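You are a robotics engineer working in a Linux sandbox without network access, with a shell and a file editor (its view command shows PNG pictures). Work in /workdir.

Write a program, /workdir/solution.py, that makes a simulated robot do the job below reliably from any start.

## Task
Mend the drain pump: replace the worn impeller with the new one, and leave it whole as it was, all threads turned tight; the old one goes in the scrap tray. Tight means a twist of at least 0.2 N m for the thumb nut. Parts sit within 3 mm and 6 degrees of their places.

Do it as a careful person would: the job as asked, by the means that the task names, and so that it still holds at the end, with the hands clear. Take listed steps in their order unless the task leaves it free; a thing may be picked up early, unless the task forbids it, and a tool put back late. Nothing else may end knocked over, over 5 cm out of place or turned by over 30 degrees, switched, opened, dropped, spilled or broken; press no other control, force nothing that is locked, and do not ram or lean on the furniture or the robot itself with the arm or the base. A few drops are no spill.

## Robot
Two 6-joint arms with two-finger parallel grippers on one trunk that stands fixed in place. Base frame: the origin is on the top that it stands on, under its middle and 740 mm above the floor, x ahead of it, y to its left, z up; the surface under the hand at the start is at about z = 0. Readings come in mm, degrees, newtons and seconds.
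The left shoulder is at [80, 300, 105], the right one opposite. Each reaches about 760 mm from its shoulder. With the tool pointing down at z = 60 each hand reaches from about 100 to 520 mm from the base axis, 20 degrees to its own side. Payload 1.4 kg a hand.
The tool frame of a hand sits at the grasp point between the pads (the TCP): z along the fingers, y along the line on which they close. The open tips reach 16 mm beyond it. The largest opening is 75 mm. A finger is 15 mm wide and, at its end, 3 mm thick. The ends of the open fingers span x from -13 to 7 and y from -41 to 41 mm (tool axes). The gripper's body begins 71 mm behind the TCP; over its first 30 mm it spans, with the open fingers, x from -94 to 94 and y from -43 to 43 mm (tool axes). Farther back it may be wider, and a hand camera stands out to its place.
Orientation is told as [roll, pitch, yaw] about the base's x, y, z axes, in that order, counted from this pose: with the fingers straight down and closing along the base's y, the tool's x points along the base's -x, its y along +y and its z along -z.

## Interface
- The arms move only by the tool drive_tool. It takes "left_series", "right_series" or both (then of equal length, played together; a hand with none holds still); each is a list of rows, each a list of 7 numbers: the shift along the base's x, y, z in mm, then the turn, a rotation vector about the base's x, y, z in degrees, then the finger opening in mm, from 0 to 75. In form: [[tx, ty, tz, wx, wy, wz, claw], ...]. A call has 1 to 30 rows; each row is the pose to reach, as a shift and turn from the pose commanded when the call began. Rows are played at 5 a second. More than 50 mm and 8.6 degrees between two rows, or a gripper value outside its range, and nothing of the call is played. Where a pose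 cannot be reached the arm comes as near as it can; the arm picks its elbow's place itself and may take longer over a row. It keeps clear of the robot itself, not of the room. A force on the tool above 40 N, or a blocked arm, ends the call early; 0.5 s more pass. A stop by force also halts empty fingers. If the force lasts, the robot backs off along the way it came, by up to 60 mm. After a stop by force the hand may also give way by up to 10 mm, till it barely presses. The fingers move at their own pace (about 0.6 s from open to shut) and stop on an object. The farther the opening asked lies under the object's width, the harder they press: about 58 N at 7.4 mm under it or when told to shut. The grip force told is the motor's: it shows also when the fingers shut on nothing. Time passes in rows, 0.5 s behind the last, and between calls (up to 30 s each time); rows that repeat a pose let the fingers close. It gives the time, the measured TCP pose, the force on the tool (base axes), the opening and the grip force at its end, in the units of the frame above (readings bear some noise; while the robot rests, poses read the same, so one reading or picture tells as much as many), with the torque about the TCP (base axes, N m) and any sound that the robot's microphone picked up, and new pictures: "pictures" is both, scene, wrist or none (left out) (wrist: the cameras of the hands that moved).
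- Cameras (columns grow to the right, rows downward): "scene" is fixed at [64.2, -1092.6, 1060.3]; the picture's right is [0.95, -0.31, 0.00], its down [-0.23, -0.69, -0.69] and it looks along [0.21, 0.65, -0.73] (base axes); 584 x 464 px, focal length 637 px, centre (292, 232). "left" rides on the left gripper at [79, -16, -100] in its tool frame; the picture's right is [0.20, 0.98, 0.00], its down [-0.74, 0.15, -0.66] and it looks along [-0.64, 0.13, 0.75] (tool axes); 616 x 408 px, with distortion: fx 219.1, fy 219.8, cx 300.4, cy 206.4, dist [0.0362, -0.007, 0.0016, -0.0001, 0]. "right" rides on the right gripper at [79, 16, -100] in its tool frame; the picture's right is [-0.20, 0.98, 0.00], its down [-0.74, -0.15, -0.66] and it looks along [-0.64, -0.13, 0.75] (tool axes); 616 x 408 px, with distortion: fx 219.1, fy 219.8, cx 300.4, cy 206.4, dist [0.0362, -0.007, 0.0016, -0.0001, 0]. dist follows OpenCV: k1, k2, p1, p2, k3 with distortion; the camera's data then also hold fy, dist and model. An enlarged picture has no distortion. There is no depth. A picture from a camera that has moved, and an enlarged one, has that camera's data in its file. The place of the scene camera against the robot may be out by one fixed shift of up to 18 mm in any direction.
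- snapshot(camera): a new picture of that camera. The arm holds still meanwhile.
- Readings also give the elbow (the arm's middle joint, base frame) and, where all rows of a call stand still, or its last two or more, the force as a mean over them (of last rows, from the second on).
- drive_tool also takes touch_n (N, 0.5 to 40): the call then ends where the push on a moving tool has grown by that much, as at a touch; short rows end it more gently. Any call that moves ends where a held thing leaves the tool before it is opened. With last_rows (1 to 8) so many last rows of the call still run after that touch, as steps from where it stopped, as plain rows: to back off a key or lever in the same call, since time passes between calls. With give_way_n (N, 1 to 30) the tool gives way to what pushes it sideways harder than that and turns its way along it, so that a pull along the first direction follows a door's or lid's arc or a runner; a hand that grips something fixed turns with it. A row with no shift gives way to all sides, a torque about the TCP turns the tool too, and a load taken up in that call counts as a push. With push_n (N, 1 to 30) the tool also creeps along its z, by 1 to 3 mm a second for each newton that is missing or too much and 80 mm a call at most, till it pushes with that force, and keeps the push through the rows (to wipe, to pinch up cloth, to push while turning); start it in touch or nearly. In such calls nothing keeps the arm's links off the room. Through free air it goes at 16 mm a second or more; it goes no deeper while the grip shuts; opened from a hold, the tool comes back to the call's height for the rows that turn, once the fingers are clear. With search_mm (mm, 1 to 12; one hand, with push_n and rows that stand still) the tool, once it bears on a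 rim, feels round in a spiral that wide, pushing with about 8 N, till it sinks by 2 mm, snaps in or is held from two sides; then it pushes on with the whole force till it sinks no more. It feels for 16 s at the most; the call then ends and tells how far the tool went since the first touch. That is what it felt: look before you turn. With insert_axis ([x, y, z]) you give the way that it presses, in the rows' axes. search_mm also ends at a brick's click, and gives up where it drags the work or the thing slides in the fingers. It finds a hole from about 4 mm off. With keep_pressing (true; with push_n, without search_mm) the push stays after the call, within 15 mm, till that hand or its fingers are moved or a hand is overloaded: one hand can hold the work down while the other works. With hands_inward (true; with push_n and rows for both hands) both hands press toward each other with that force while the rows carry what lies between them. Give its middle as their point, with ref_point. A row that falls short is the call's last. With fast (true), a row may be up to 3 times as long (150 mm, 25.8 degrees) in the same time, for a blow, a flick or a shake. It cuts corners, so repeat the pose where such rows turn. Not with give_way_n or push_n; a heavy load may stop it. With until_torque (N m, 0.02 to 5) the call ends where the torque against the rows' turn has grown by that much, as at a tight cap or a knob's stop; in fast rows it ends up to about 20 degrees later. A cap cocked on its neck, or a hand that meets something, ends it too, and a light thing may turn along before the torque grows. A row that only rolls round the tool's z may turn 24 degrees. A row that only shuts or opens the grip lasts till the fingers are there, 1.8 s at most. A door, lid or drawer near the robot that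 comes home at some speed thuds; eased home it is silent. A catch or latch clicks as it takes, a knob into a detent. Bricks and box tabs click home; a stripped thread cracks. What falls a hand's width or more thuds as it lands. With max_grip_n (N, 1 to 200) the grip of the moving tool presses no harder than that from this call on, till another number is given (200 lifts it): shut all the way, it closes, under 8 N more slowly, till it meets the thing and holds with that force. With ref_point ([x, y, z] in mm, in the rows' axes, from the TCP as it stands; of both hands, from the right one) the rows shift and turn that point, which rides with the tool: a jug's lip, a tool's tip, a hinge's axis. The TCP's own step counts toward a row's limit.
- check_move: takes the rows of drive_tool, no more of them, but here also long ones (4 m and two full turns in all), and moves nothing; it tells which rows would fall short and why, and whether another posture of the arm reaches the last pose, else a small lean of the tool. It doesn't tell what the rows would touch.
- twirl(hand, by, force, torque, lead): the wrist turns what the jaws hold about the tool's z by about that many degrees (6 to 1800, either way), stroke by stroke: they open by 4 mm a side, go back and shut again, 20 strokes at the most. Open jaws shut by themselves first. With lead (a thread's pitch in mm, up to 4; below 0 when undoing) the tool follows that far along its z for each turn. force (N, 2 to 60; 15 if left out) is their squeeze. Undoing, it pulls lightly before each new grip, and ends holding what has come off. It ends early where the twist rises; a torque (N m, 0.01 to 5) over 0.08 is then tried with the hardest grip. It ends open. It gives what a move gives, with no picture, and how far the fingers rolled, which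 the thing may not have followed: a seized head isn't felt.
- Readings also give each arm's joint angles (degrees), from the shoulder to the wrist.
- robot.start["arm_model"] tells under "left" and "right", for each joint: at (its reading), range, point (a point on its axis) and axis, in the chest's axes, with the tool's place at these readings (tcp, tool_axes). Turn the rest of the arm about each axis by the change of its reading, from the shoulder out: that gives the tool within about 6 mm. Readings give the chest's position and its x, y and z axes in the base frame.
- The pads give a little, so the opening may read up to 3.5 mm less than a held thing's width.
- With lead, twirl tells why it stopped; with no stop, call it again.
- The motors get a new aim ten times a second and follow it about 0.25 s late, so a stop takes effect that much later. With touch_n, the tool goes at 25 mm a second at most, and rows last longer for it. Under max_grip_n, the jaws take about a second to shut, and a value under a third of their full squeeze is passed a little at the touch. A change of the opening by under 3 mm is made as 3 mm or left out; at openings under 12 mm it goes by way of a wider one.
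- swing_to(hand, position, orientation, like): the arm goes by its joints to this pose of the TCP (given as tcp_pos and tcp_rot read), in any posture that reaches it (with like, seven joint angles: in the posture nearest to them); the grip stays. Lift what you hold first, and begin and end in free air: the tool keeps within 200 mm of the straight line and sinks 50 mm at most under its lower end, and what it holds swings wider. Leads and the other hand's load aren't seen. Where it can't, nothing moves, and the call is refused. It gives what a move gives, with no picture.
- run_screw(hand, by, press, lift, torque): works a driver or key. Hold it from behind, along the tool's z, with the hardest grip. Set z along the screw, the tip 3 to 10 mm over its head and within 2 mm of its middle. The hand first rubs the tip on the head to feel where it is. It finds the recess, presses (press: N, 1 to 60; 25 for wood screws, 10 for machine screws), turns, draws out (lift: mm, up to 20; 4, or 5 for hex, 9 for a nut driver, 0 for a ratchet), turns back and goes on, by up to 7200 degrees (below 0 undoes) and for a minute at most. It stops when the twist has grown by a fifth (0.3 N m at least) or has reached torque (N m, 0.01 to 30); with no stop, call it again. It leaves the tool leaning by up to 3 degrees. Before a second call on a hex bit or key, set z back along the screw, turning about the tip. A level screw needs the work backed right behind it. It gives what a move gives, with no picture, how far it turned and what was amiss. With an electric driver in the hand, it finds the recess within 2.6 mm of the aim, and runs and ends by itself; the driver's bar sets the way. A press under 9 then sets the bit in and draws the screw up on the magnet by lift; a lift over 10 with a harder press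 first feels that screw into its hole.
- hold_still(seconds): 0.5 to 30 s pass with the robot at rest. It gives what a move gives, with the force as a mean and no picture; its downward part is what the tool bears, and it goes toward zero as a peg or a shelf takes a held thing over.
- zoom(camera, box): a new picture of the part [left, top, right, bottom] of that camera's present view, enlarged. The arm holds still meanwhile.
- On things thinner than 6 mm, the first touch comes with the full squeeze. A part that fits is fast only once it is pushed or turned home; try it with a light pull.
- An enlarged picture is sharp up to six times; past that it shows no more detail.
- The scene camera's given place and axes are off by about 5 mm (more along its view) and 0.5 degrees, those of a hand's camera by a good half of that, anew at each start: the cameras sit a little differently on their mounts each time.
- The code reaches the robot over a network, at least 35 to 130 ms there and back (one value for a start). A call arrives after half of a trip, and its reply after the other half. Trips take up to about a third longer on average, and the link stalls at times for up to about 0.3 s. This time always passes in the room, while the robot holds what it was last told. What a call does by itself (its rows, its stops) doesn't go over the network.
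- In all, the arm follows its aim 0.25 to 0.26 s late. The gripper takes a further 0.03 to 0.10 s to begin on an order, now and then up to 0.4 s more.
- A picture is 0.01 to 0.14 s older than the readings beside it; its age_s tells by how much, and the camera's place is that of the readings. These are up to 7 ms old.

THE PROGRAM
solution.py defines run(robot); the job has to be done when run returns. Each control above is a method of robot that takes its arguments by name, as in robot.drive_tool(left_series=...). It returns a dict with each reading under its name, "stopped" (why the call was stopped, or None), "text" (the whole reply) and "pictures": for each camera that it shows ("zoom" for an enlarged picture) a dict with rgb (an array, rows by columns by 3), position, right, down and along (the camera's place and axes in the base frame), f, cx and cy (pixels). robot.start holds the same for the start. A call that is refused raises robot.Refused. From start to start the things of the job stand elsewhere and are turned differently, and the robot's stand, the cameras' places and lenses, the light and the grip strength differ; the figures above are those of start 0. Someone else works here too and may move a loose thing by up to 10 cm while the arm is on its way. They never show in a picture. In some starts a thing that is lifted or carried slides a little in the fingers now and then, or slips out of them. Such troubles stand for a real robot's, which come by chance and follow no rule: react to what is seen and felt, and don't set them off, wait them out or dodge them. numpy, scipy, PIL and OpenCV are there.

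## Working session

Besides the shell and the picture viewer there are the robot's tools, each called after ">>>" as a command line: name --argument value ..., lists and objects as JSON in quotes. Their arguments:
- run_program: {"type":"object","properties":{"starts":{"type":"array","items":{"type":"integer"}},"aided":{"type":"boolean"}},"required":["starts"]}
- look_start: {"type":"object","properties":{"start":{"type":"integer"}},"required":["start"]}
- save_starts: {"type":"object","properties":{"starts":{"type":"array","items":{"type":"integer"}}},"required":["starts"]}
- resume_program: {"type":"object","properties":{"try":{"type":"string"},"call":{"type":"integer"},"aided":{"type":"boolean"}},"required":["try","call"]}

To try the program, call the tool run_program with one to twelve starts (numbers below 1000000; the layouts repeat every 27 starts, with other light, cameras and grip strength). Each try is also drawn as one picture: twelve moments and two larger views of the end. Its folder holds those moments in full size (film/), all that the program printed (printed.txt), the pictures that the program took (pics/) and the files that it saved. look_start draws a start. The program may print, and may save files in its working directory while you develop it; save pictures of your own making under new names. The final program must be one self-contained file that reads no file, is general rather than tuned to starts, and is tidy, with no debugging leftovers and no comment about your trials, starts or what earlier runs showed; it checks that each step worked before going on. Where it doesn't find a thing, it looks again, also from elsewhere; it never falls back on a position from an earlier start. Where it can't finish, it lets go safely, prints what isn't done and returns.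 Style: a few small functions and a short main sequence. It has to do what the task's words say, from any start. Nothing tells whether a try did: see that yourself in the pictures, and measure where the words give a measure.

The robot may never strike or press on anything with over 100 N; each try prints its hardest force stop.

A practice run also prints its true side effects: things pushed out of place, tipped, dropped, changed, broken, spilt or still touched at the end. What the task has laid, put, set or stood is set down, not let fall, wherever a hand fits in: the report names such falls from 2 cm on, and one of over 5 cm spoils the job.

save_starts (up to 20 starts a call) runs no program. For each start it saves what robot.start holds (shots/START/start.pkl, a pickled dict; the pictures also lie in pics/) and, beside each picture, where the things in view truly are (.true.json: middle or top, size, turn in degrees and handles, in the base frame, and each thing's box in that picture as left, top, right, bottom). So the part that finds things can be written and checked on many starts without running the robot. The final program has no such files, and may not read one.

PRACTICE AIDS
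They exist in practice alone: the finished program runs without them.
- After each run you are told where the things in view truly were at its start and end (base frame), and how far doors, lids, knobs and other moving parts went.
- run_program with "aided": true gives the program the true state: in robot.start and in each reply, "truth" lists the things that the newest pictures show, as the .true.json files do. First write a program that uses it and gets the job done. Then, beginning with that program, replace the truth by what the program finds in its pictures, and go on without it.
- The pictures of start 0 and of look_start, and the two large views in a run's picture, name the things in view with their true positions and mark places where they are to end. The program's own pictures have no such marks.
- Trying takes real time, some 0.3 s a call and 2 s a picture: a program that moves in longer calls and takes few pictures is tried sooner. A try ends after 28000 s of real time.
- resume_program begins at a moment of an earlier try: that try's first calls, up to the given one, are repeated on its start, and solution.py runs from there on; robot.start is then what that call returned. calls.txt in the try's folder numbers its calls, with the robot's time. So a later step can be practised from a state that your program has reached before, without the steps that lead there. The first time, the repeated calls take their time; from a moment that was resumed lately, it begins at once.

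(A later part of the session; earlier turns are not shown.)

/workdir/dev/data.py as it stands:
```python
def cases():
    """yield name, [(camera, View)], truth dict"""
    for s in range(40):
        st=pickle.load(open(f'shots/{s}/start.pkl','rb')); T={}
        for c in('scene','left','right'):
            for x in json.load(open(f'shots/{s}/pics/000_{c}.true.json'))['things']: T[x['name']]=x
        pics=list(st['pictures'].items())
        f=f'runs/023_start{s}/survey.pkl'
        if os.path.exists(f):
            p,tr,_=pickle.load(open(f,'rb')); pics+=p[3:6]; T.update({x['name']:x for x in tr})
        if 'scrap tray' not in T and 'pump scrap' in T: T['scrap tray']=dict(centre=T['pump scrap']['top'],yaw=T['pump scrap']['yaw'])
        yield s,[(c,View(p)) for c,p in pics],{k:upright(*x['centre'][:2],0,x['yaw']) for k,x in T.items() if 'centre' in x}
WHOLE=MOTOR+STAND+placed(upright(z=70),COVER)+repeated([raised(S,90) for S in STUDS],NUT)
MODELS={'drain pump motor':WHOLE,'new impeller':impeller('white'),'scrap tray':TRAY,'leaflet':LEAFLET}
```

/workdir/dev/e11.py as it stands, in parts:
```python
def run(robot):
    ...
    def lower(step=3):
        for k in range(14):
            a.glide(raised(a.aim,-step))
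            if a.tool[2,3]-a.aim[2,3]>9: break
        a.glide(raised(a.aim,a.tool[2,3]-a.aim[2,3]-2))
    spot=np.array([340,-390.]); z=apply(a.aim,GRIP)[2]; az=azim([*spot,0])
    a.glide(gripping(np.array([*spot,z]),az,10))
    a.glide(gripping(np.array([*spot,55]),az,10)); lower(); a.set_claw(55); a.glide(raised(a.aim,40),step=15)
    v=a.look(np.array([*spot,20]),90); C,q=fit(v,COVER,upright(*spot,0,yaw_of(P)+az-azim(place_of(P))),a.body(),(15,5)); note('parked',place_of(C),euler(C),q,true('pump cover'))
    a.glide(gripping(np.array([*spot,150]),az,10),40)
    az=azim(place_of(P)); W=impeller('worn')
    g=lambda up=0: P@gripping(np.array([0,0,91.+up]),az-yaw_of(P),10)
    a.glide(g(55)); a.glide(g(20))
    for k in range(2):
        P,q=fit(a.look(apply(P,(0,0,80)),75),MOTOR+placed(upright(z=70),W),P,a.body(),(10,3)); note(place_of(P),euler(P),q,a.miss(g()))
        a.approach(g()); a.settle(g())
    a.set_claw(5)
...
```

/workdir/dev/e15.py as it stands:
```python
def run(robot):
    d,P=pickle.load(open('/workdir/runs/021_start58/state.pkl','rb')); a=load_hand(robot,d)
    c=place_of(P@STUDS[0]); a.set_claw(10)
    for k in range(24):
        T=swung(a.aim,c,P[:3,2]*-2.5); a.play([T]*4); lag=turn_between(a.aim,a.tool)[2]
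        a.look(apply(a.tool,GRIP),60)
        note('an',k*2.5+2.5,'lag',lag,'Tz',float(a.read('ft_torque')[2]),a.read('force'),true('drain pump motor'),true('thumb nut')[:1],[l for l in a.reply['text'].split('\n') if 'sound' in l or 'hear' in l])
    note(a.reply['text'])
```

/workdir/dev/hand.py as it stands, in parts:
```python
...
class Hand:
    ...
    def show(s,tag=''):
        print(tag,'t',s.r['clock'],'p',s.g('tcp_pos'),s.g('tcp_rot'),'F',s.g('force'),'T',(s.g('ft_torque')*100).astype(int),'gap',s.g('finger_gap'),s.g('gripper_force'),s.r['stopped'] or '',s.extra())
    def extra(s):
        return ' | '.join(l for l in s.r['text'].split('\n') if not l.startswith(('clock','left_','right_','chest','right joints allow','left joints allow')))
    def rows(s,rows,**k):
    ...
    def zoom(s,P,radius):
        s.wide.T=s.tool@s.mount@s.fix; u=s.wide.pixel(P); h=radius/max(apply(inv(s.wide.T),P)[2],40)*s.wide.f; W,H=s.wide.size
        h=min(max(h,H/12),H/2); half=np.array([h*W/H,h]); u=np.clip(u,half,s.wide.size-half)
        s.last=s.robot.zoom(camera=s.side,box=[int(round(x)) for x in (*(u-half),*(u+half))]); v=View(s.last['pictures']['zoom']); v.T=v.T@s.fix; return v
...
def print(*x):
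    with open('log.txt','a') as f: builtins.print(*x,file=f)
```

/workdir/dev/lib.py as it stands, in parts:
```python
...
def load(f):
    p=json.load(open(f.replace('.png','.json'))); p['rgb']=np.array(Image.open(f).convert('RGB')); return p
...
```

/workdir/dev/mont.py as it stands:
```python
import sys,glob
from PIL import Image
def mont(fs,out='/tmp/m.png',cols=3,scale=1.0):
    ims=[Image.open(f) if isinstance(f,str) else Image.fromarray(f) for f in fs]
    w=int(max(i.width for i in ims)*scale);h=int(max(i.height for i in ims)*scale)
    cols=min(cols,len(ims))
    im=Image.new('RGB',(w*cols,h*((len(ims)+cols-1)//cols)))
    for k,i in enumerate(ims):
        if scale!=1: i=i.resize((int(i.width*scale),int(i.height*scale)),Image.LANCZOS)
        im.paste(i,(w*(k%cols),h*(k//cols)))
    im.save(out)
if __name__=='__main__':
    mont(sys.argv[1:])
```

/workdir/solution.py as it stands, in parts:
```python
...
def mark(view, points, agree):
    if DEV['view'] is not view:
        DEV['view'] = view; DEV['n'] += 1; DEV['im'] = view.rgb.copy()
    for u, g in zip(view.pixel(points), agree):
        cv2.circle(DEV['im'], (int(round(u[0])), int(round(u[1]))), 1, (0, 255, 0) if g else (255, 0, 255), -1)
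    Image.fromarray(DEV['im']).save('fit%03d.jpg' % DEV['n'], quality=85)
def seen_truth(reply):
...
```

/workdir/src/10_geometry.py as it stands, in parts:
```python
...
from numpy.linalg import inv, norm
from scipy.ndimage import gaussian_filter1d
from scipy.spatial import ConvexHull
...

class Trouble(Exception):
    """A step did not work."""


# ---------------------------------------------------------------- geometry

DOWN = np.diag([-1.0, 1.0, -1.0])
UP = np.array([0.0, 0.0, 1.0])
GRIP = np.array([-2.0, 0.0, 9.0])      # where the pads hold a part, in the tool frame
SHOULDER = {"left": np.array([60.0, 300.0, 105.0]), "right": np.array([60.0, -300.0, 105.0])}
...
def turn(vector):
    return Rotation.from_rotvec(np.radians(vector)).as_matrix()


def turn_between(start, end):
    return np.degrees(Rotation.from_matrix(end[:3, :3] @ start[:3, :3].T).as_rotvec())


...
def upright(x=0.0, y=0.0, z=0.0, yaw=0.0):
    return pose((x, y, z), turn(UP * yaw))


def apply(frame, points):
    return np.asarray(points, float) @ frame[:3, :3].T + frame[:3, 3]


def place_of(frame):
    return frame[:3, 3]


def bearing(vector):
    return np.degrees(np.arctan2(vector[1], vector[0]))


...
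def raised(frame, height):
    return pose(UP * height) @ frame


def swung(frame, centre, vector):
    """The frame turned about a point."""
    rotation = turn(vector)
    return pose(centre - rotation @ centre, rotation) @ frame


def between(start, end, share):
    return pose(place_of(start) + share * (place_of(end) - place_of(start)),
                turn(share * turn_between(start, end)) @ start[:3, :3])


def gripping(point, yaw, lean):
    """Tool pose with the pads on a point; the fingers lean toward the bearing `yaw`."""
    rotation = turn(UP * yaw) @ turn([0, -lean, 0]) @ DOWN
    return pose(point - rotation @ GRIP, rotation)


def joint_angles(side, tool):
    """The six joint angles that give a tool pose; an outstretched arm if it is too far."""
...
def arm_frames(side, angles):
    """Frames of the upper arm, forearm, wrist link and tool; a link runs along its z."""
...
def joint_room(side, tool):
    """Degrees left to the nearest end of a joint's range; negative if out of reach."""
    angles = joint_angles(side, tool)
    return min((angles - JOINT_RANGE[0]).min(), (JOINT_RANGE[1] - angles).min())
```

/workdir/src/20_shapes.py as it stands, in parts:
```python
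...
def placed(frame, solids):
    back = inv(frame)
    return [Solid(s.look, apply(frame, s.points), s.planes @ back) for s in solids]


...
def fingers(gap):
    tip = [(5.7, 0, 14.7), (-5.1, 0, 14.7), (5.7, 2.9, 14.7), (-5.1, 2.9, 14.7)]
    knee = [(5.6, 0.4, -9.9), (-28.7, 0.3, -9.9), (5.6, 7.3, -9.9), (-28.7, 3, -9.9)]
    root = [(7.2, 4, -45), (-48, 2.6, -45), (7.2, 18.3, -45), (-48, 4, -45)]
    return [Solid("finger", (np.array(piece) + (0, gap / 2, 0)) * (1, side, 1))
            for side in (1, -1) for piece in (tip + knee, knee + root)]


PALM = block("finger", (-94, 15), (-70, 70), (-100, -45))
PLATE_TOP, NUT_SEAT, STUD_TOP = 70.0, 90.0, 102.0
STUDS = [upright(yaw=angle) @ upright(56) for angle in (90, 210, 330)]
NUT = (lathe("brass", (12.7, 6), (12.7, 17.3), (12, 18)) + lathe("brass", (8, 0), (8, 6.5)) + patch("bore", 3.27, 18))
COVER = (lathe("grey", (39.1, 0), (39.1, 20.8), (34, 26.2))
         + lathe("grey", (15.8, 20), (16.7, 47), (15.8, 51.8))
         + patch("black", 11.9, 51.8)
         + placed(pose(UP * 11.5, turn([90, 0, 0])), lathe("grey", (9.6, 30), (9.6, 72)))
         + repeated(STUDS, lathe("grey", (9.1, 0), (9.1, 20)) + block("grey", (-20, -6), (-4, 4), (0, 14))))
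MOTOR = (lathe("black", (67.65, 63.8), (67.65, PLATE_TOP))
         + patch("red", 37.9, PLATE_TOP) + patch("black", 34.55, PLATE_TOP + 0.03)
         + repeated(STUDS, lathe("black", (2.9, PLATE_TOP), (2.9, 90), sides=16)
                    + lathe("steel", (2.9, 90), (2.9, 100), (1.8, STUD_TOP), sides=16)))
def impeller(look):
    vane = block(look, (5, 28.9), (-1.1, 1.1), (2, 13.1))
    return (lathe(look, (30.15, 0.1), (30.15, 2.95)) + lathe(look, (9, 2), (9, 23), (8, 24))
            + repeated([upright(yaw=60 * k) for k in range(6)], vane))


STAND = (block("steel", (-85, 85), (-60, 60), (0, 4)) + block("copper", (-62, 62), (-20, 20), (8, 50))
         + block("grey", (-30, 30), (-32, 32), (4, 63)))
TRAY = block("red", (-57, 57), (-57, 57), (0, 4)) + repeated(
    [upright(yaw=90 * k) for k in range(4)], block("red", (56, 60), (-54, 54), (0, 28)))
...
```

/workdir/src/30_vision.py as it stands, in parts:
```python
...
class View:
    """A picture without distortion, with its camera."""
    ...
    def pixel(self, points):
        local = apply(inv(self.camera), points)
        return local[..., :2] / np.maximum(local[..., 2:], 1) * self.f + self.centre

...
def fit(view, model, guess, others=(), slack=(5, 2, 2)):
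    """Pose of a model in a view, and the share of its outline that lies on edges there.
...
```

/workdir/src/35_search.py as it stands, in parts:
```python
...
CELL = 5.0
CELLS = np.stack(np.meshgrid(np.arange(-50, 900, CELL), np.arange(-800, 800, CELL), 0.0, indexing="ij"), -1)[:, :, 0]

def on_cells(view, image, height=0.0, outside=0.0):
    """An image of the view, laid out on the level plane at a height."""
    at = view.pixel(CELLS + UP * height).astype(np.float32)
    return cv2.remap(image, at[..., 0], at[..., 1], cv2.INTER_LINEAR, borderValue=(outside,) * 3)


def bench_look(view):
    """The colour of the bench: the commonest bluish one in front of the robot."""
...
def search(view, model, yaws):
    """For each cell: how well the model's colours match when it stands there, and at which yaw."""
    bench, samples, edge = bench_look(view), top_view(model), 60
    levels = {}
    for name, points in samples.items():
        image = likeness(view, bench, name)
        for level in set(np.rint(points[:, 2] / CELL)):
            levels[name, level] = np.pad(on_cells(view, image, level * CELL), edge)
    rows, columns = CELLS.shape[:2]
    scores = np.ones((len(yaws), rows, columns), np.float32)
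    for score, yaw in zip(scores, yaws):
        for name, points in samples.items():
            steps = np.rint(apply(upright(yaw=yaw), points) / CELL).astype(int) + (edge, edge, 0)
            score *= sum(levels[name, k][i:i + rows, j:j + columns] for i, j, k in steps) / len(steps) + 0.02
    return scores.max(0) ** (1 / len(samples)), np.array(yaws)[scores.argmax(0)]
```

View /tmp/m3.png

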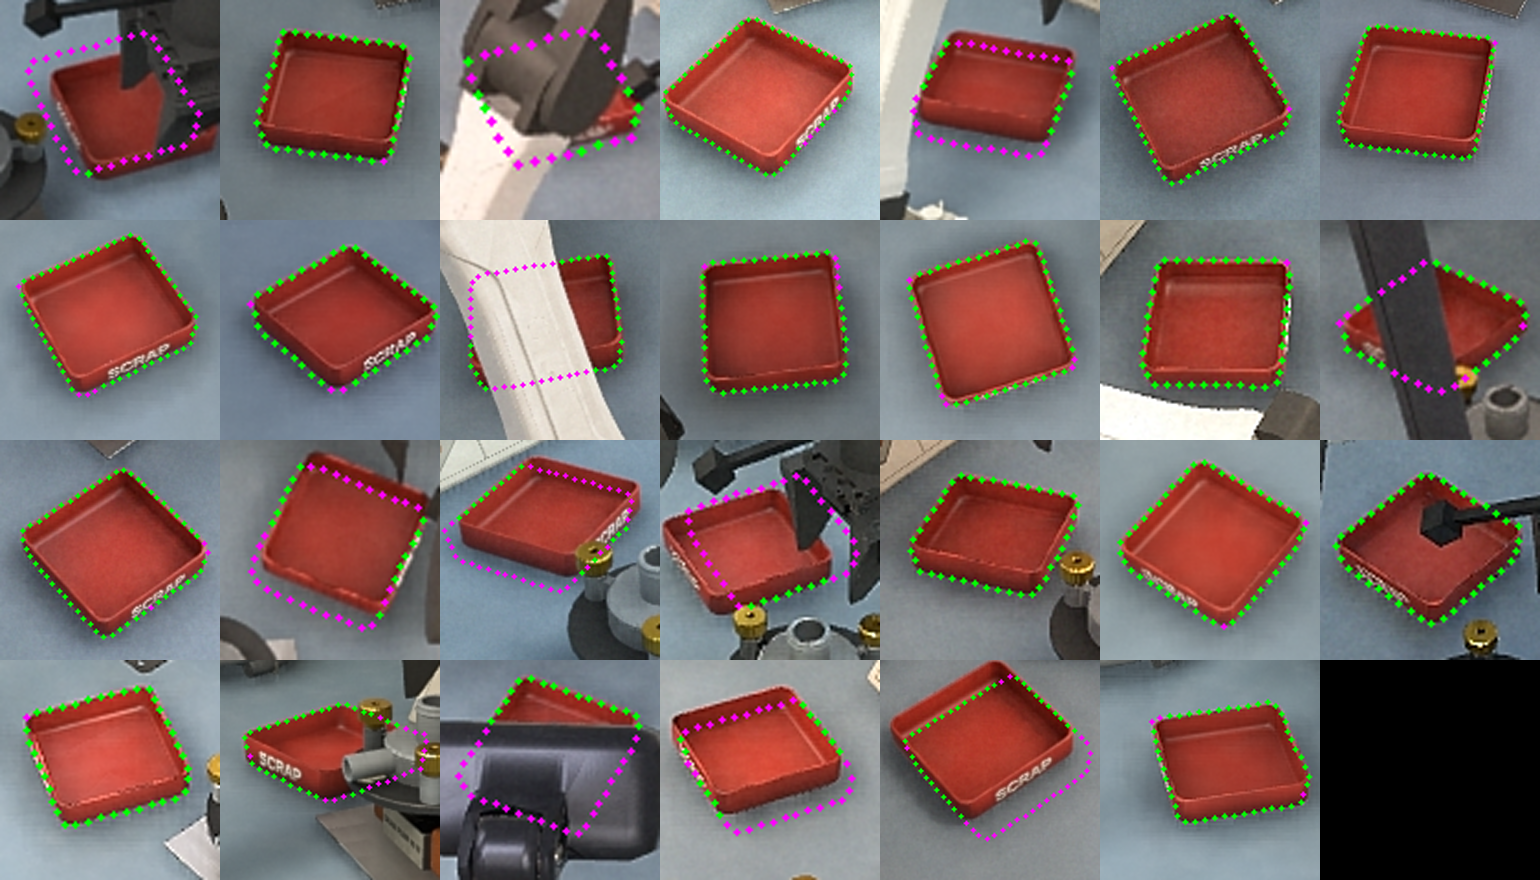

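```bash
cd /workdir && grep -v '^    \.' runs/021_start58/log.txt | cut -c1-150 | tail -32; echo; grep -v '^    \.' runs/022_start58/log.txt | cut -c1-130 | head -26; grep -v '^    \.' runs/019_start58/log.txt | cut -c1-220; python3 -c "
import pickle; s=pickle.load(open('shots/0/start.pkl','rb')); print([j['range'] for j in s['arm_model']['right']['joints']] if 'joints' in s['arm_model']['right'] else s['arm_model']['right'])"
```

```text
2 q 0.88 0.91 nut [0.4 0.4 4.2] e [-1.  -1.5  2.1] [(214, -69, 51, -71, 0)] [(267, -51, 104, -112, 0)] 96
3 q 0.88 0.94 nut [0.4 0.6 3.6] e [ 0.4 -0.3  0.8] [(214, -68, 51, -71, 0)] [(267, -50, 103, 52, 0)] 110
4 q 0.88 0.96 nut [0.4 0.5 3.2] e [ 0.1 -0.7  1.4] [(214, -68, 51, -71, 0)] [(267, -50, 103, -150, 0)] 124
5 q 0.88 0.9 nut [0.5 0.5 2.6] e [-0.1 -1.   0.4] [(215, -69, 51, -71, 0)] [(268, -50, 102, 10, 0)] 136
6 q 0.88 0.96 nut [0.5 0.5 2.2] e [-1.  -0.6 -0.2] [(215, -69, 51, -71, 0)] [(268, -50, 102, 171, 0)] 145
7 q 0.89 0.92 nut [0.6 0.4 1.6] e [1.1 0.9 0.6] [(215, -69, 51, -71, 0)] [(268, -50, 101, -30, 0)] 154
8 q 0.86 0.87 nut [0.6 0.6 1.1] e [ 0.6 -0.7  0.2] [(215, -69, 51, -71, 0)] [(268, -51, 101, 130, 0)] 169
9 q 0.86 0.87 nut [0.6 0.5 0.5] e [-0.4  0.3 -0.3] [(215, -69, 51, -71, 0)] [(268, -51, 100, -67, 0)] 185
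an -20 lag 0.06 Tz 0.06
an -40 lag 0.16 Tz 0.06
an -60 lag 0.43 Tz 0.05
an -80 lag 0.46 Tz 0.06
an -100 lag 0.29 Tz 0.03
an -120 lag 0.01 Tz 0.04
an -140 lag 0.2 Tz 0.09
an -160 lag 0.1 Tz 0.04
an -180 lag -0.14 Tz 0.02
an -200 lag 0.22 Tz 0.07
10 q 0.86 0.93 nut [0.7 0.3 0.2] e [-0.1 -0.9 -0.1] [(215, -69, 51, -71, 0)] [(268, -51, 99, 92, 0)] 259
an -20 lag 0.43 Tz 0.06
an -40 lag 0.64 Tz 0.05
an -60 lag 0.35 Tz 0.07
an -80 lag 0.38 Tz 0.03
an -100 lag 0.2 Tz 0.05
an -120 lag 0.25 Tz 0.1
an -140 lag 0.15 Tz 0.06
an -160 lag 0.74 Tz 0.11
an -180 lag 1.16 Tz 0.31
an -200 lag 1.4 Tz 0.22
11 q 0.89 0.87 nut [ 0.7  0.2 -0.2] e [-1.   0.6  0.2] [(215, -69, 51, -71, 0)] [(268, -51, 99, -80, 0)] 330
an -20 lag 1.52 Tz 0.26
12 q 0.75 0.95 nut [ 0.6  0.5 -0.4] e [-0.6 -1.4 -0.5] [(215, -69, 51, -71, 0)] [(268, -51, 99, -80, 0)] 341

an 2.5 lag 2.21 Tz 0.34 [2.4 2.3 0.4] [(215, -69, 51, -71, 0)] [(268, -51, 99, -80, 0)] []
an 5.0 lag 2.18 Tz 0.33 [3.1 1.4 0.3] [(215, -69, 51, -72, 0)] [(268, -52, 99, -81, 0)] []
an 7.5 lag 1.96 Tz 0.33 [2.6 2.5 0.6] [(215, -69, 51, -72, 0)] [(268, -52, 99, -81, 0)] []
an 10.0 lag 1.85 Tz 0.28 [2.6 0.1 1.3] [(215, -69, 51, -72, 0)] [(268, -52, 99, -81, 0)] []
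an 12.5 lag 1.63 Tz 0.23 [1.3 0.1 0.1] [(215, -69, 51, -72, 0)] [(268, -52, 99, -81, 0)] []
an 15.0 lag 1.4 Tz 0.19 [ 2.9  1.8 -0.8] [(215, -69, 51, -72, 0)] [(268, -52, 99, -82, 0)] []
an 17.5 lag 1.88 Tz 0.27 [2.9 2.  0.3] [(215, -69, 51, -72, 0)] [(268, -52, 99, -82, 0)] []
an 20.0 lag 2.78 Tz 0.43 [2.4 0.9 0.2] [(215, -69, 51, -72, 0)] [(268, -52, 99, -82, 0)] []
an 22.5 lag 3.17 Tz 0.5 [2.5 2.5 0.6] [(215, -70, 51, -72, 0)] [(268, -53, 99, -84, 0)] []
an 25.0 lag 3.07 Tz 0.49 [ 2.7  1.8 -0.5] [(214, -71, 51, -73, 0)] [(268, -54, 99, -86, 0)] []
an 27.5 lag 2.73 Tz 0.39 [ 2.  -0.6 -0.2] [(213, -73, 51, -75, 0)] [(267, -58, 99, -88, 0)] []
an 30.0 lag 2.75 Tz 0.4 [ 0.4 -0.9  0.2] [(212, -75, 51, -76, 0)] [(266, -61, 99, -90, 0)] []
an 32.5 lag 3.26 Tz 0.45 [ 2.9 -0.2  0.5] [(211, -75, 51, -77, 0)] [(265, -62, 99, -91, 0)] []
an 35.0 lag 2.97 Tz 0.49 [ 1.4 -0.8 -0.2] [(210, -77, 51, -78, 0)] [(264, -66, 100, -93, 0)] []
an 37.5 lag 3.29 Tz 0.47 [ 0.7 -3.5 -0.4] [(208, -78, 51, -79, 0)] [(263, -68, 99, -95, 0)] []
an 40.0 lag 3.47 Tz 0.51 [ 2.5 -1.5  0. ] [(208, -78, 51, -80, 0)] [(263, -68, 99, -95, 0)] []
an 42.5 lag 3.62 Tz 0.51 [ 0.5 -2.  -0.4] [(208, -78, 51, -80, 0)] [(263, -68, 100, -96, 0)] []
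an 45.0 lag 3.49 Tz 0.45 [ 1.1 -2.  -0.6] [(208, -78, 51, -80, 0)] [(263, -68, 100, -96, 0)] []
an 47.5 lag 3.27 Tz 0.48 [ 0.2 -2.1  0. ] [(208, -78, 51, -80, 0)] [(263, -68, 100, -96, 0)] []
an 50.0 lag 2.84 Tz 0.4 [ 0.4 -3.   0.4] [(208, -78, 51, -80, 0)] [(263, -68, 100, -97, 0)] []
an 52.5 lag 1.0 Tz 0.15 [ 0.3 -2.8 -0.1] [(208, -78, 51, -80, 0)] [(263, -68, 99, -97, 0)] []
an 55.0 lag 1.48 Tz 0.24 [ 1.3 -2.9  0.2] [(208, -78, 51, -80, 0)] [(263, -68, 99, -97, 0)] []
an 57.5 lag 1.75 Tz 0.23 [ 0.6 -3.8 -0.4] [(208, -78, 52, -80, 0)] [(263, -68, 100, -97, 0)] []
an 60.0 lag 2.14 Tz 0.35 [ 1.4 -3.6  0.3] [(208, -78, 52, -80, 1)] [(263, -68, 100, -97, 1)] []
clock: 461.6
left_tcp_pos: [397.0, 295.6, 113.6]
(429, 3, 9, -176, 0)
nut [428.3  -2.5   2.1] [ -1.5  -1.3 -71.7] 0.99 [-0.6  0.8 22.8] [-1.4  6.   7.4 -6.8 -0.8 -1.5]
nut [429.5  -1.9   1.3] [ -1.3  -1.2 -71.7] 0.82 [-0.5 -0.2 -4.5] [-1.6  1.5  3.6 -0.2  0.1 -1.9]
nut [428.7  -1.8   1.8] [ -1.2  -1.2 -71.7] 0.89 [ 0.8 -0.5 -1.8] [-1.3 -2.4  7.6 -3.2 -0.1  0. ]
at grip [-0.3 -0.6 -4.1]
4 q 0.77 0.33 nut [ 3.8  2.1 28.8] [-0.4  0.7 19.9] held [-2.6  0.6 16.3] [ -9.7   0.1 -56.5] [-0.5 -8.   7.6 -3.1 -0.4 -0.5] [(214, -69, 51, -71, 0)] [(268, -46, 127, -70, 1)]
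5 q 0.82 0.5 nut [-3.6 -0.8 13.9] [-0.   0.3 20.3] held [-3.2  0.7 16. ] [ -9.6   0.  -56.5] [-3.3 -4.1 -4.7  4.6  1.2 -5.3] [(214, -69, 51, -71, 0)] [(263, -52, 111, -70, 1)]
6 q 0.78 0.5 nut [-1.3  0.8 18. ] [ 0.4 -0.5 20.6] held [-3.4  1.4 16. ] [ -9.5   0.1 -56.5] [-4.8  0.9 -5.7  5.8 -0.1 -5.5] [(214, -69, 51, -71, 0)] [(264, -49, 115, -70, 1)]
7 q 0.78 0.52 nut [-0.2  0.8 17.2] [-0.1 -0.1 20.6] held [-3.2  0.9 16.1] [ -9.5   0.1 -56.5] [-6.5  2.8 -4.7  4.4  0.2 -6.5] [(214, -69, 51, -71, 0)] [(266, -49, 115, -70, 1)]
8 q 0.8 0.56 nut [ 0.2  0.7 15.3] [-0.1  0.1 20.7] held [-3.2  0.7 16. ] [ -9.5   0.  -56.5] [-6.9  0.5 -4.2  4.8  1.1 -6.7] [(214, -69, 51, -71, 0)] [(266, -49, 113, -70, 1)]
9 q 0.83 0.46 nut [ 0.9 -0.7  7.3] [-0.5 -0.  20.4] held [-2.9  0.5 16.1] [ -9.5  -0.  -56.5] [-6.9  0.5 -4.2  4.8  1.1 -6.7] [(214, -68, 51, -71, 0)] [(267, -50, 105, -73, 0)]
10 q 0.82 0.58 nut [1.1 0.2 6.7] [   1.     2.9 -179.3] held [-3.2 -0.8 15.8] [ -9.4   0.  -56.5] [-6.9  0.5 -4.2  4.8  1.1 -6.7] [(214, -68, 51, -71, 0)] [(267, -50, 104, 86, 0)]
pull 0.9
11 q 0.82 0.53 nut [ 0.6 -0.2  6.6] [   1.5    1.9 -179.7] held [-2.6 -1.9 16.4] [ -9.4   0.  -56.5] [-6.9  0.5 -4.2  4.8  1.1 -6.7] [(214, -68, 51, -71, 0)] [(267, -50, 104, 86, 0)]
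{'at': [0.5, 26.32, 0.0, 73.71, 81.71, 89.61, 0.62], 'range': [[-148.0, 173.0], [-88.0, 118.0], [0.0, 0.0], [2.0, 175.0], [-88.0, 88.0], [2.0, 178.0], [-118.0, 118.0]], 'point': [[60.0, -300.0, -40.9], [80.0, -299.8, 0.0], [80.0, -299.8, 0.0], [197.1, -298.8, 236.7], [448.8, -296.6, 253.1], [486.0, -296.3, 177.9], [445.4, -296.4, 143.8]], 'axis': [[0.0, 0.0, 1.0], [-0.0087, 1.0, 0.0], [0.0, 0.0, 0.0], [-0.0087, 1.0, 0.0], [-0.0087, 1.0, 0.0], [-0.9995, -0.0087, 0.0304], [-0.0305, 0.0066, -0.9995]], 'slides': [False, False, False, False, False, False, False], 'tcp': [397.5, -295.5, 14.2], 'tool_axes': [[-0.9995, 0.0021, 0.0305], [0.0023, 1.0, 0.0065], [-0.0305, 0.0066, -0.9995]]}
```

```bash
cd /workdir && python3 -c "
import sys,glob; sys.path.insert(0,'dev')
from mont import mont
mont(['runs/019_start58/fit003.jpg','runs/019_start58/fit008.jpg','runs/021_start58/fit005.jpg'],cols=3,out='/tmp/m4.png')"
```

```text
(no output)
```

View /tmp/m4.png

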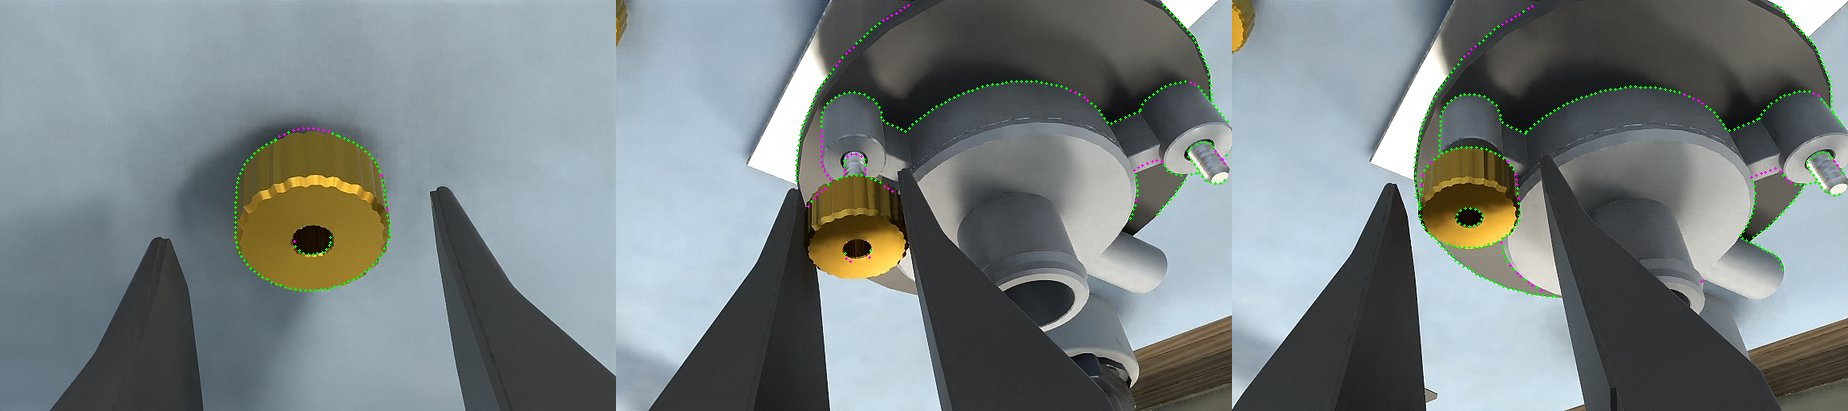

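```bash
cd /workdir && cat runs/*/log.txt | grep '^    \.' | sed 's/.*gap [0-9.]* [0-9.-]* //' | sed 's/[0-9.-]\+/N/g' | sort | uniq -c | sort -rn | head -20 | cut -c1-400; cat runs/023_start19/printed.txt | tail -5 | cut -c1-300; grep -n "PALM =" runs/019_start58/solution.py; sed -n '/def visible_edges/,/return/p' runs/019_start58/solution.py
```

```text
    413  
     69 {'fast': True} 
     24  right hand out of reach, approached as far as the arm can: row N (row N: joint N at its end (N is at the shoulder); short by N mm and N degrees)
     20  left hand out of reach, approached as far as the arm can: row N (row N: joint N at its end (N is at the shoulder); short by N mm and N degrees)
      1  right hand out of reach, approached as far as the arm can: row N (row N: the arm would meet the robot's body; short by N mm and N degrees)
           ~~~~~~~~~~~~^^
Refused: row 1 steps farther than a row can; nothing moved
176:PALM = block("finger", (-94, 20), (-70, 70), (-100, -36))
def visible_edges(view, solids, others):
    """Outline points that can be seen, their normals, and the step in looks across them."""
    outlines = [silhouette(view, solid) for solid in solids]
    owner = np.concatenate([np.full(len(points), i) for i, (points, _) in enumerate(outlines)])
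    points, normals = (np.vstack(column) for column in zip(*outlines))
    shown = view.shows(view.pixel(points))
    points, normals, owner = points[shown], normals[shown], owner[shown]
    scene = solids + others
    inner, outer, beyond = (
        first_hit(scene, place_of(view.camera), view.ray(view.pixel(points) + offset * normals))
        for offset in (-0.7, 1.5, 4))
    looks = np.array([LOOKS[solid.look] for solid in scene] + [LOOKS["bench"]])
    steps = looks[outer] - looks[owner]
    at_finger = np.array([solid.look == "finger" for solid in scene] + [False])[outer]
    keep = ((inner == owner) & (norm(steps, axis=1) > 0.15) & ~at_finger
            & (looks[beyond] == looks[outer]).all(1))
    return points[keep], normals[keep], steps[keep]
```

```bash
cd /workdir && cp -r src /tmp/src_old && python3 - <<'EOF'
import re
p='src/10_geometry.py'; s=open(p).read()
s=s.replace('''class Trouble(Exception):
    """A step did not work."""
''','''class Trouble(Exception):
    """A step did not work; `lost` is a part that was not where it should be."""

    def __init__(self, message, lost=None):
        super().__init__(message)
        self.lost = lost
''')
s=s.rstrip('\n')+'''


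def within_reach(side, tool):
    """The pose, leant outward about the pads as far as the wrist needs it."""
    pads = apply(tool, GRIP)
    axis = turn(UP * bearing(pads - SHOULDER[side])) @ (0, -1, 0)
    leant = (swung(tool, pads, axis * lean) for lean in range(60))
    return next((option for option in leant if joint_room(side, option) >= 0), tool)


'''
open(p,'w').write(s)
p='src/20_shapes.py'; s=open(p).read()
s=re.sub(r'LEAFLET = .*\n','',s)
s=s.rstrip('\n')+'''


class Part:
    """A thing of the job. `local` is its pose on its `carrier`: a hand, another part, or nothing.

    It looks the same after a turn by `period`. The pads take it at the height `grip`, where it
    is `width` wide. It is clear of the pump when it is `entry` above its `seat` there.
    """

    def __init__(self, name, model, period, grip=0.0, width=0.0, entry=0.0, seat=None, rough=()):
        self.name, self.model, self.period, self.rough = name, model, period, list(rough)
        self.grip, self.width, self.entry, self.seat = grip, width, entry, seat
        points = np.vstack([solid.points for solid in model])
        self.radius, self.height = norm(points[:, :2], axis=1).max(), points[:, 2].max()
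        self.carrier, self.local = None, seat

    @property
    def known(self):
        return self.local is not None and (not isinstance(self.carrier, Part) or self.carrier.known)

    @property
    def pose(self):
        return self.local if self.carrier is None else self.carrier.pose @ self.local

    @property
    def middle(self):
        return apply(self.pose, UP * 0.7 * self.height)

    def settle(self, frame, carrier):
        self.carrier, self.local = carrier, frame if carrier is None else inv(carrier.pose) @ frame

    def turns(self, frame):
        """The poses in which the part may stand in for `frame`."""
        return [frame @ upright(yaw=yaw) for yaw in range(0, 360, self.period)]


'''
open(p,'w').write(s)
p='src/35_search.py'; s=open(p).read()
s=s.replace('''    """For each cell: how well the model's colours match when it stands there, and at which yaw."""''','''    """For each yaw and cell: how well the model's colours match when it stands there."""''')
s=s.replace('''    return scores.max(0) ** (1 / len(samples)), np.array(yaws)[scores.argmax(0)]
''','''    return scores ** (1 / len(samples))


def candidates(view, model, period, allowed):
    """The likeliest places of a model on the bench, each as a list of poses to try."""
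    yaws = np.arange(0, period, 15)
    scores = search(view, model, yaws)
    best = scores.max(0) * allowed
    for _ in range(3):
        cell = np.unravel_index(best.argmax(), best.shape)
        if best[cell] > 0.3:
            note("   candidate", CELLS[cell], best[cell])  # dev
            yield [upright(*CELLS[cell], yaw) for yaw in yaws[np.argsort(-scores[:, cell[0], cell[1]])[:6]]]
        best[distances(CELLS[cell]) < 60] = 0


def bare_cells(view):
    """The cells in which a view shows the bare bench, in light or in shade."""
    light, yellow, red = cv2.split(cv2.blur(view.looks, (3, 3)) - bench_look(view).astype(np.float32))
    bare = (abs(yellow + red) < 0.14) & (abs(yellow - red) < 0.12) & (light > -0.75) & (light < 0.4)
    bare = on_cells(view, bare.astype(np.float32)) > 0.5
    return binary_opening(bare, iterations=2)
''')
s=s.replace('''def on_cells(''','''def distances(point):
    return norm(CELLS[..., :2] - point[:2], axis=-1)


def on_cells(''')
open(p,'w').write(s)
p='src/10_geometry.py'; s=open(p).read()
s=s.replace('from scipy.ndimage import gaussian_filter1d','from scipy.ndimage import binary_opening, distance_transform_edt, gaussian_filter1d')
open(p,'w').write(s)
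EOF
cat > src/40_hand.py <<'EOF'
# ---------------------------------------------------------------- cameras and hands

STICTION = np.array([0.28, 0.6, 0.55, 0.4, 0.42, 0.38])  # degrees that a joint trails its command
HULL = np.array([(100, -25, -85), (100, 25, -85), (55, 0, -90), (10, -50, -71), (10, 50, -71), (-45, -50, -71),
                 (-45, 50, -71), (-94, -45, -71), (-94, 45, -71), (-130, 0, -200)], float)
TIPS = np.array([(0, -25, 15), (0, 25, 15)], float)


class Camera:
    def __init__(self, robot, name):
        self.robot, self.name, self.correction = robot, name, np.eye(4)
        self.lens = View(robot.start["pictures"][name])

    def body(self):
        """Solids that move with the camera and may hide things."""
        return []

    def overview(self):
        reply = self.robot.snapshot(camera=self.name)
        seen_truth(reply)  # dev
        return View(reply["pictures"][self.name], self.correction)

    def look(self, point, radius):
        """An enlarged picture of a ball round a point."""
        size, depth = self.lens.size, max(apply(inv(self.lens.camera), point)[2], 40)
        half = size * np.clip(radius * self.lens.f / depth / size[1], 1 / 12, 1 / 2)
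        middle = np.clip(self.lens.pixel(point), half, size - half)
        box = [int(round(v)) for v in (*(middle - half), *(middle + half))]
        reply = self.robot.zoom(camera=self.name, box=box)
        seen_truth(reply)  # dev
        return View(reply["pictures"]["zoom"], self.correction)


class Hand(Camera):
    """One arm with its camera. `aim` is the tool pose last commanded, `pose` the one last read."""

    def __init__(self, robot, name):
        super().__init__(robot, name)
        self.reply, self.shoulder = robot.start, SHOULDER[name]
        self.aim, self.claw, self.sag = self.pose, 75.0, np.zeros(6)
        self.mount, self.trust = inv(self.pose) @ self.lens.camera, 0.6
        self.home = self.perch(bearing(place_of(self.pose) - self.shoulder))

    def perch(self, azimuth):
        """A pose drawn in high over the bench, from which the camera looks toward a bearing."""
        return gripping(self.shoulder * (1, 1, 0) + turn(UP * azimuth) @ (210, 0, 200), azimuth, 15)

    def read(self, name):
        return np.array(self.reply[f"{self.name}_{name}"], float)

    @property
    def pose(self):
        rotation = Rotation.from_euler("xyz", self.read("tcp_rot"), degrees=True).as_matrix()
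        return pose(self.read("tcp_pos"), rotation @ DOWN)

    @property
    def gap(self):
        return float(self.read("finger_gap"))

    @property
    def grips(self):
        return bool(self.read("gripper_force") > 6)

    def body(self):
        return placed(self.pose, fingers(self.gap + 1.2 * self.grips) + PALM)

    def look(self, point, radius):
        self.lens.camera = self.pose @ self.mount @ self.correction
        return super().look(point, radius)

    def calibrate(self):
        """Learn from the open fingertips how the camera sits on its mount."""
        view = self.look(place_of(self.pose), 40)
        seen, quality = fit(view, fingers(self.gap), self.pose, placed(self.pose, PALM), (5, 0.2, 0.2))
        note("calibrate", self.name, place_of(inv(self.pose) @ seen), quality)  # dev
        if quality > self.trust:
            self.correction = self.correction @ inv(view.camera) @ self.pose @ inv(seen) @ view.camera
            self.trust = quality

    def send(self, poses, claws, fast):
        rows, last = [], np.zeros(3)
        for target, claw in zip(poses, claws):
            short = turn_between(self.aim, target)
            last = min((short, short * (1 - 360 / max(norm(short), 1))), key=lambda way: norm(way - last))
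            rows.append([float(v) for v in (*(place_of(target) - place_of(self.aim)), *last, claw)])
        self.reply = self.robot.drive_tool(**{f"{self.name}_series": rows}, fast=fast)
        self.aim, self.claw = poses[-1], claws[-1]
        trace(self, len(rows), fast)  # dev
        if self.reply["stopped"] or "out of reach" in self.reply["text"]:
            self.aim = self.pose
            raise Trouble(f"the {self.name} arm stopped: {self.reply['stopped'] or 'out of reach'}")

    def play(self, targets, claws=None, step=35.0, fast=False):
        """Drive through poses, in straight rows of `step` mm at the most."""
        claws = np.broadcast_to(self.claw if claws is None else claws, len(targets))
        rows, last = [], self.aim
        for target, claw in zip(targets, claws):
            count = 1 + int(max(norm(place_of(target) - place_of(last)) / step,
                                norm(turn_between(last, target)) / (22 if fast else 6)))
            rows += [(within_reach(self.name, between(last, target, (i + 1) / count)), claw) for i in range(count)]
            last = target
        for first in range(0, len(rows), 30):
            self.send(*zip(*rows[first:first + 30]), fast)

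    def set_claw(self, claw):
        self.play([self.aim], claw)

    def rise(self, height, step=15.0):
        self.play([raised(self.aim, height)], step=step)

    def reach(self, goal):
        """Come down onto a pose with every joint on a known side of its friction, and learn the lag."""
        wanted = joint_angles(self.name, goal)
        descent = wanted - joint_angles(self.name, raised(goal, 8))
        way = np.where(descent < -0.6, -1, 1)
        final = wanted + way * STICTION + self.sag
        run_up = way * np.maximum(abs(descent), (1.2, 1.6, 1.5, 1.5, 1.5, 1.5))
        self.play([arm_frames(self.name, final - share * run_up)[-1] for share in (1, 1, 0.7, 0.45, 0.25, 0.1, 0)])
        self.sag = np.clip(self.sag + 0.7 * (wanted - joint_angles(self.name, self.pose)), -2.5, 2.5)

    def lower(self, most):
        """Go down in small steps until the hand is held up; tells by how much it lags then."""
        free = (self.pose - self.aim)[2, 3]
        for _ in range(int(most / 3)):
            self.rise(-3)
            held_up = (self.pose - self.aim)[2, 3] - free
            if held_up > 6:
                break
        return held_up


EOF
cat > src/50_cell.py <<'EOF'
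# ---------------------------------------------------------------- what stands where

GOOD = 0.6  # share of a model's outline that has to lie on edges for the part to count as seen


class Cell:
    """The hands, the parts and the map of the bench."""

    def __init__(self, robot):
        self.hands, self.scene = [Hand(robot, side) for side in SHOULDER], Camera(robot, "scene")
        on_plate = upright(z=PLATE_TOP)
        self.pump = Part("pump", MOTOR, 360, rough=STAND)
        self.tray = Part("scrap tray", TRAY, 90)
        self.cover = Part("cover", COVER, 360, 40, 32.5, 32, on_plate)
        self.worn = Part("worn impeller", impeller("worn"), 60, 21, 18, 15, on_plate)
        self.new = Part("new impeller", impeller("white"), 60, 21, 18, 15)
        self.nuts = [Part("thumb nut", NUT, 15, 13, 25.4, 12, raised(stud, NUT_SEAT)) for stud in STUDS]
        self.parts = [self.pump, self.tray, self.cover, self.worn, self.new, *self.nuts]
        for part in (self.cover, self.worn, *self.nuts):
            part.carrier = self.pump
        self.busy, self.bare, self.clutter = self.hands[0], np.zeros(CELLS.shape[:2], bool), np.zeros((0, 4))

    def standing(self):
        """The parts that are known to be on the bench or on each other."""
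        return [part for part in self.parts if part.known and part.carrier not in self.hands]

    def held(self, hand):
        return [part for part in self.parts if part.carrier is hand]

    def models(self, part, camera):
        """A part with all that sits on it, in its own frame; and everything else, in place."""
        riders = [other for other in self.parts if other.carrier is part]
        rest = [other for other in self.parts if other.known and other is not part and other not in riders]
        return (part.model + [solid for rider in riders for solid in placed(rider.local, rider.model)],
                camera.body() + [solid for other in rest for solid in placed(other.pose, other.model)])

    def see(self, camera, view, part, slack, guesses=None):
        """Correct a part's pose from a view; tells whether the part is there."""
        model, others = self.models(part, camera)
        frame, quality = max((fit(view, model, guess, others, slack) for guess in guesses or [part.pose]),
                             key=lambda result: result[1])
        note("   see", DEV['n'], part.name, quality, place_of(frame), euler(frame), true_of(part, frame))  # dev
        if quality > GOOD:
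            part.settle(frame, part.carrier)
        return quality > GOOD

    def spot(self, camera, view, part):
        """Try the likeliest places in a view for a part that stands on the bench."""
        allowed = np.minimum(*(distances(hand.shoulder) for hand in self.hands)) < 680
        for other in self.standing():
            if other is not part and other.carrier is None:
                allowed &= distances(other.middle) > 0.6 * (other.radius + part.radius)
        for guesses in candidates(view, self.models(part, camera)[0] + part.rough, part.period, allowed):
            close = camera.look(apply(guesses[0], UP * 0.7 * part.height), part.radius + 30)
            if self.see(camera, close, part, (12, 2, 8), guesses):
                return True
        return False

    def map_clutter(self):
        """Take whatever is neither bare bench nor a part for an obstacle that rises from its rim."""
        for part in self.standing():
            self.bare |= distances(part.middle) < part.radius + (50 if part.rough else 15)
        depth = distance_transform_edt(~self.bare)[::3, ::3] * CELL
        rim = (depth > CELL) & (depth < 150)
        self.clutter = np.column_stack([CELLS[::3, ::3][rim][:, :2], np.full(rim.sum(), 15.0),
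                                        np.minimum(40 + 2 * depth[rim], 270)])

    def posts(self, hand):
        """All that a hand has to keep clear of, as upright cylinders: x, y, radius, top."""
        other = self.hands[hand is self.hands[0]]
        return np.vstack([self.clutter, (0, 0, 50, 900), (0, 0, 1e4, 0)]
                         + [(*arm.shoulder[:2], 50, 350) for arm in self.hands]
                         + [(*point[:2], 30, 900) for point in apply(other.home, HULL)]
                         + [(*part.middle[:2], part.radius, part.pose[2, 3] + part.height) for part in self.standing()])


def clearances(posts, points):
    """The distance of each point from the nearest post; negative inside one."""
    beside = norm(points[:, None, :2] - posts[:, :2], axis=2) - posts[:, 2]
    above = points[:, None, 2] - posts[:, 3]
    return (np.hypot(beside.clip(0), above.clip(0)) + np.maximum(beside, above).clip(None, 0)).min(1)


def strain(hand, posts, tool, lift):
    """How awkward it is to stand at a pose and to go up from it."""
    crowding = ((50 - clearances(posts, apply(tool, HULL))).clip(0) ** 2).sum() / 100
    room = min(joint_room(hand.name, tool), joint_room(hand.name, raised(tool, lift)))
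    return crowding + max(6 - room, 0) ** 2


def travel(cell, hand, goal, claw=None):
    """Take a hand up, across and down to a pose, once the other one is out of the way."""
    if cell.busy is not hand:
        travel(cell, cell.busy, cell.busy.home)
        cell.busy = hand
    rim = np.array([turn(UP * angle)[:, 0] for angle in range(0, 360, 45)])
    points = np.vstack([HULL, TIPS] + [apply(part.local, rim * part.radius) for part in cell.held(hand)])
    posts = cell.posts(hand)
    for level in range(90, 211, 10):
        start, end = (joint_angles(hand.name, within_reach(hand.name, raised(
            tool, max(level - apply(tool, GRIP)[2], 0)))) for tool in (hand.aim, goal))
        across = [arm_frames(hand.name, angles)[-1] for angles in np.linspace(start, end, 6)]
        if min(clearances(posts, apply(tool, points)).min() for tool in across) > 25:
            break
    note(" travel", hand.name, "level", level, apply(goal, GRIP), joint_angles(hand.name, goal))  # dev
    claw = hand.claw if claw is None else claw
    hand.play(across + [goal], [hand.claw] + [claw] * 6)


def viewpoints(cell, azimuths):
    """Move the hands from perch to perch, and give the camera that has a new view each time."""
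    for hand in sorted(cell.hands, key=lambda hand: hand is not cell.busy):
        travel(cell, hand, hand.home)
        yield hand
        for azimuth in azimuths:
            travel(cell, hand, hand.perch(-azimuth * np.sign(hand.shoulder[1])))
            yield hand
    travel(cell, cell.busy, cell.busy.home)
    yield cell.scene


def find(cell, part):
    """Look for a part on the bench: from where the hand is, then from elsewhere."""
    part.carrier = part.local = None
    for camera in itertools.chain([cell.busy], viewpoints(cell, (20, 50))):
        if cell.spot(camera, camera.overview(), part):
            return
    raise Trouble(f"the {part.name} is not to be found", part)


def survey(cell):
    """Calibrate the hand cameras, map the bench, and find the pump, the tray and the new impeller."""
    wanted = (cell.pump, cell.tray, cell.new)
    for hand in cell.hands:
        hand.rise(40)
        hand.play([hand.home])
    for camera in viewpoints(cell, (38,)):
        if camera in cell.hands:
            camera.calibrate()
        view = camera.overview()
        cell.bare |= bare_cells(view)
        for part in wanted:
            if not part.known:
                cell.spot(camera, view, part)
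    for part in wanted:
        if not part.known:
            find(cell, part)
    cell.map_clutter()


EOF
cat > dev/devtools.py <<'EOF'
# ---- dev tools
import pickle, time
from PIL import Image
np.set_printoptions(precision=1, suppress=True, linewidth=220)
DEV = dict(n=0, view=None, truth=[], t0=time.time(), calls=0)
def note(*x):
    with open('log.txt', 'a') as f:
        print(*[round(float(v), 2) if isinstance(v, (float, np.floating)) else v for v in x], file=f)
def mark(view, points, agree):
    if DEV['view'] is not view:
        DEV['view'] = view; DEV['n'] += 1; DEV['im'] = view.rgb.copy()
    for u, g in zip(view.pixel(points), agree):
        cv2.circle(DEV['im'], (int(round(u[0])), int(round(u[1]))), 1, (0, 255, 0) if g else (255, 0, 255), -1)
    Image.fromarray(DEV['im']).save('fit%03d.jpg' % DEV['n'], quality=80)
def seen_truth(reply):
    DEV['truth'] = reply.get('truth', []); DEV['calls'] += 1
def true(*names):
    return [(*[int(v) for v in x['centre']], int(x['yaw']), x['tilt']) for x in DEV['truth'] if x['name'] in names]
def true_of(part, frame):
    t = true({'pump': 'drain pump motor', 'cover': 'pump cover'}.get(part.name, part.name))
    return min(t, key=lambda x: norm(np.array(x[:2]) - place_of(frame)[:2])) if t else ''
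def trace(h, n, options):
    DEV['calls'] += 1
    extra = ' | '.join(l for l in h.reply['text'].split('\n') if not l.startswith(('clock', 'left_', 'right_', 'chest', 'right joints allow', 'left joints allow')))
    note('    .' if not extra.strip() else '  !!', DEV['calls'], h.reply['clock'], h.name[0], n, h.read('tcp_pos'), 'lag', place_of(h.pose) - place_of(h.aim), 'F', h.read('force'), 'T', (h.read('ft_torque') * 100).astype(int), 'gap', h.gap, float(h.read('gripper_force')), options or '', extra)
def euler(T): return Rotation.from_matrix(T[:3, :3]).as_euler('xyz', degrees=True)
def save_cell(cell, name=None):
    cams = cell.hands + [cell.scene]; robot = cams[0].robot
    keep = [(c, dict(c.__dict__)) for c in cams]
    for c in cams:
        c.robot = None
        if hasattr(c, 'reply'): c.reply = {k: v for k, v in c.reply.items() if k not in ('pictures', 'arm_model')}
    def plain(o):
        d = dict(o.__dict__)
        for k in ('model', 'rough', 'lens', 'robot'): d.pop(k, None)
        if 'carrier' in d: d['carrier'] = None if o.carrier is None else (cell.parts + cell.hands).index(o.carrier)
        return d
    data = dict(parts=[plain(p) for p in cell.parts], cams=[plain(c) for c in cams], lens=[dict(c.lens.__dict__, rgb=None, looks=None) for c in cams],
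                busy=cell.hands.index(cell.busy), bare=np.packbits(cell.bare), clutter=cell.clutter)
    for c, d in keep: c.__dict__.update(d)
    pickle.dump(data, open(name or 'cell%04d.pkl' % DEV['calls'], 'wb'))
def load_cell(robot, path):
    data = pickle.load(open(path, 'rb'))
    class Fake: pass
    fake = Fake(); fake.start = pickle.load(open('/workdir/shots/0/start.pkl', 'rb'))
    cell = Cell(fake)
    for p, d in zip(cell.parts, data['parts']):
        p.local, p.seat = d['local'], d['seat']; p.carrier = None if d['carrier'] is None else (cell.parts + cell.hands)[d['carrier']]
    for c, d, l in zip(cell.hands + [cell.scene], data['cams'], data['lens']):
        c.__dict__.update(d); c.robot = robot; c.lens.__dict__.update(l)
    cell.busy = cell.hands[data['busy']]; cell.clutter = data['clutter']
    cell.bare = np.unpackbits(data['bare'])[:cell.bare.size].reshape(cell.bare.shape).astype(bool)
    return cell
EOF
cat > dev/e17.py <<'EOF'
def run(robot):
    cell = Cell(robot)
    survey(cell)
    save_cell(cell, 'cell.pkl')
    note('done', int(time.time() - DEV['t0']))
EOF
cat > /tmp/t.py <<'EOF'
exec(open('/workdir/dev/lib.py').read())
ims=[]
for s in (1,5,9,10,13,14,21,25):
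    pics,tr,_=pickle.load(open(f'runs/023_start{s}/survey.pkl','rb'))
    im=np.zeros(CELLS.shape[:2]+(3,),np.uint8)
    for c,p in pics[3:]:
        im[...,{'left':0,'right':1,'scene':2}[c]]|=(bare_cells(View(p))*255).astype(np.uint8)
    im=cv2.resize(im[::-1,::-1],None,fx=1.5,fy=1.5,interpolation=cv2.INTER_NEAREST).copy()
    px=lambda q:(int((795-q[1])/5*1.5),int((895-q[0])/5*1.5))
    for x in {x['name']:x for x in tr}.values():
        if 'centre' in x and x['name'] in('leaflet','scrap tray','drain pump motor','new impeller','tool case','coiled drain hose'):
            T=upright(*x['centre'][:2],0,x['yaw']); a,b=x['size'][0]/2,x['size'][1]/2
            cv2.polylines(im,[np.array([px(q) for q in apply(T,[(-a,-b,0),(a,-b,0),(a,b,0),(-a,b,0)])])],True,(255,128,0),1)
    ims.append(im)
mont(ims,cols=4,out='/tmp/m5.png')
EOF
python3 /tmp/t.py && echo ok
```

```text
ok
```

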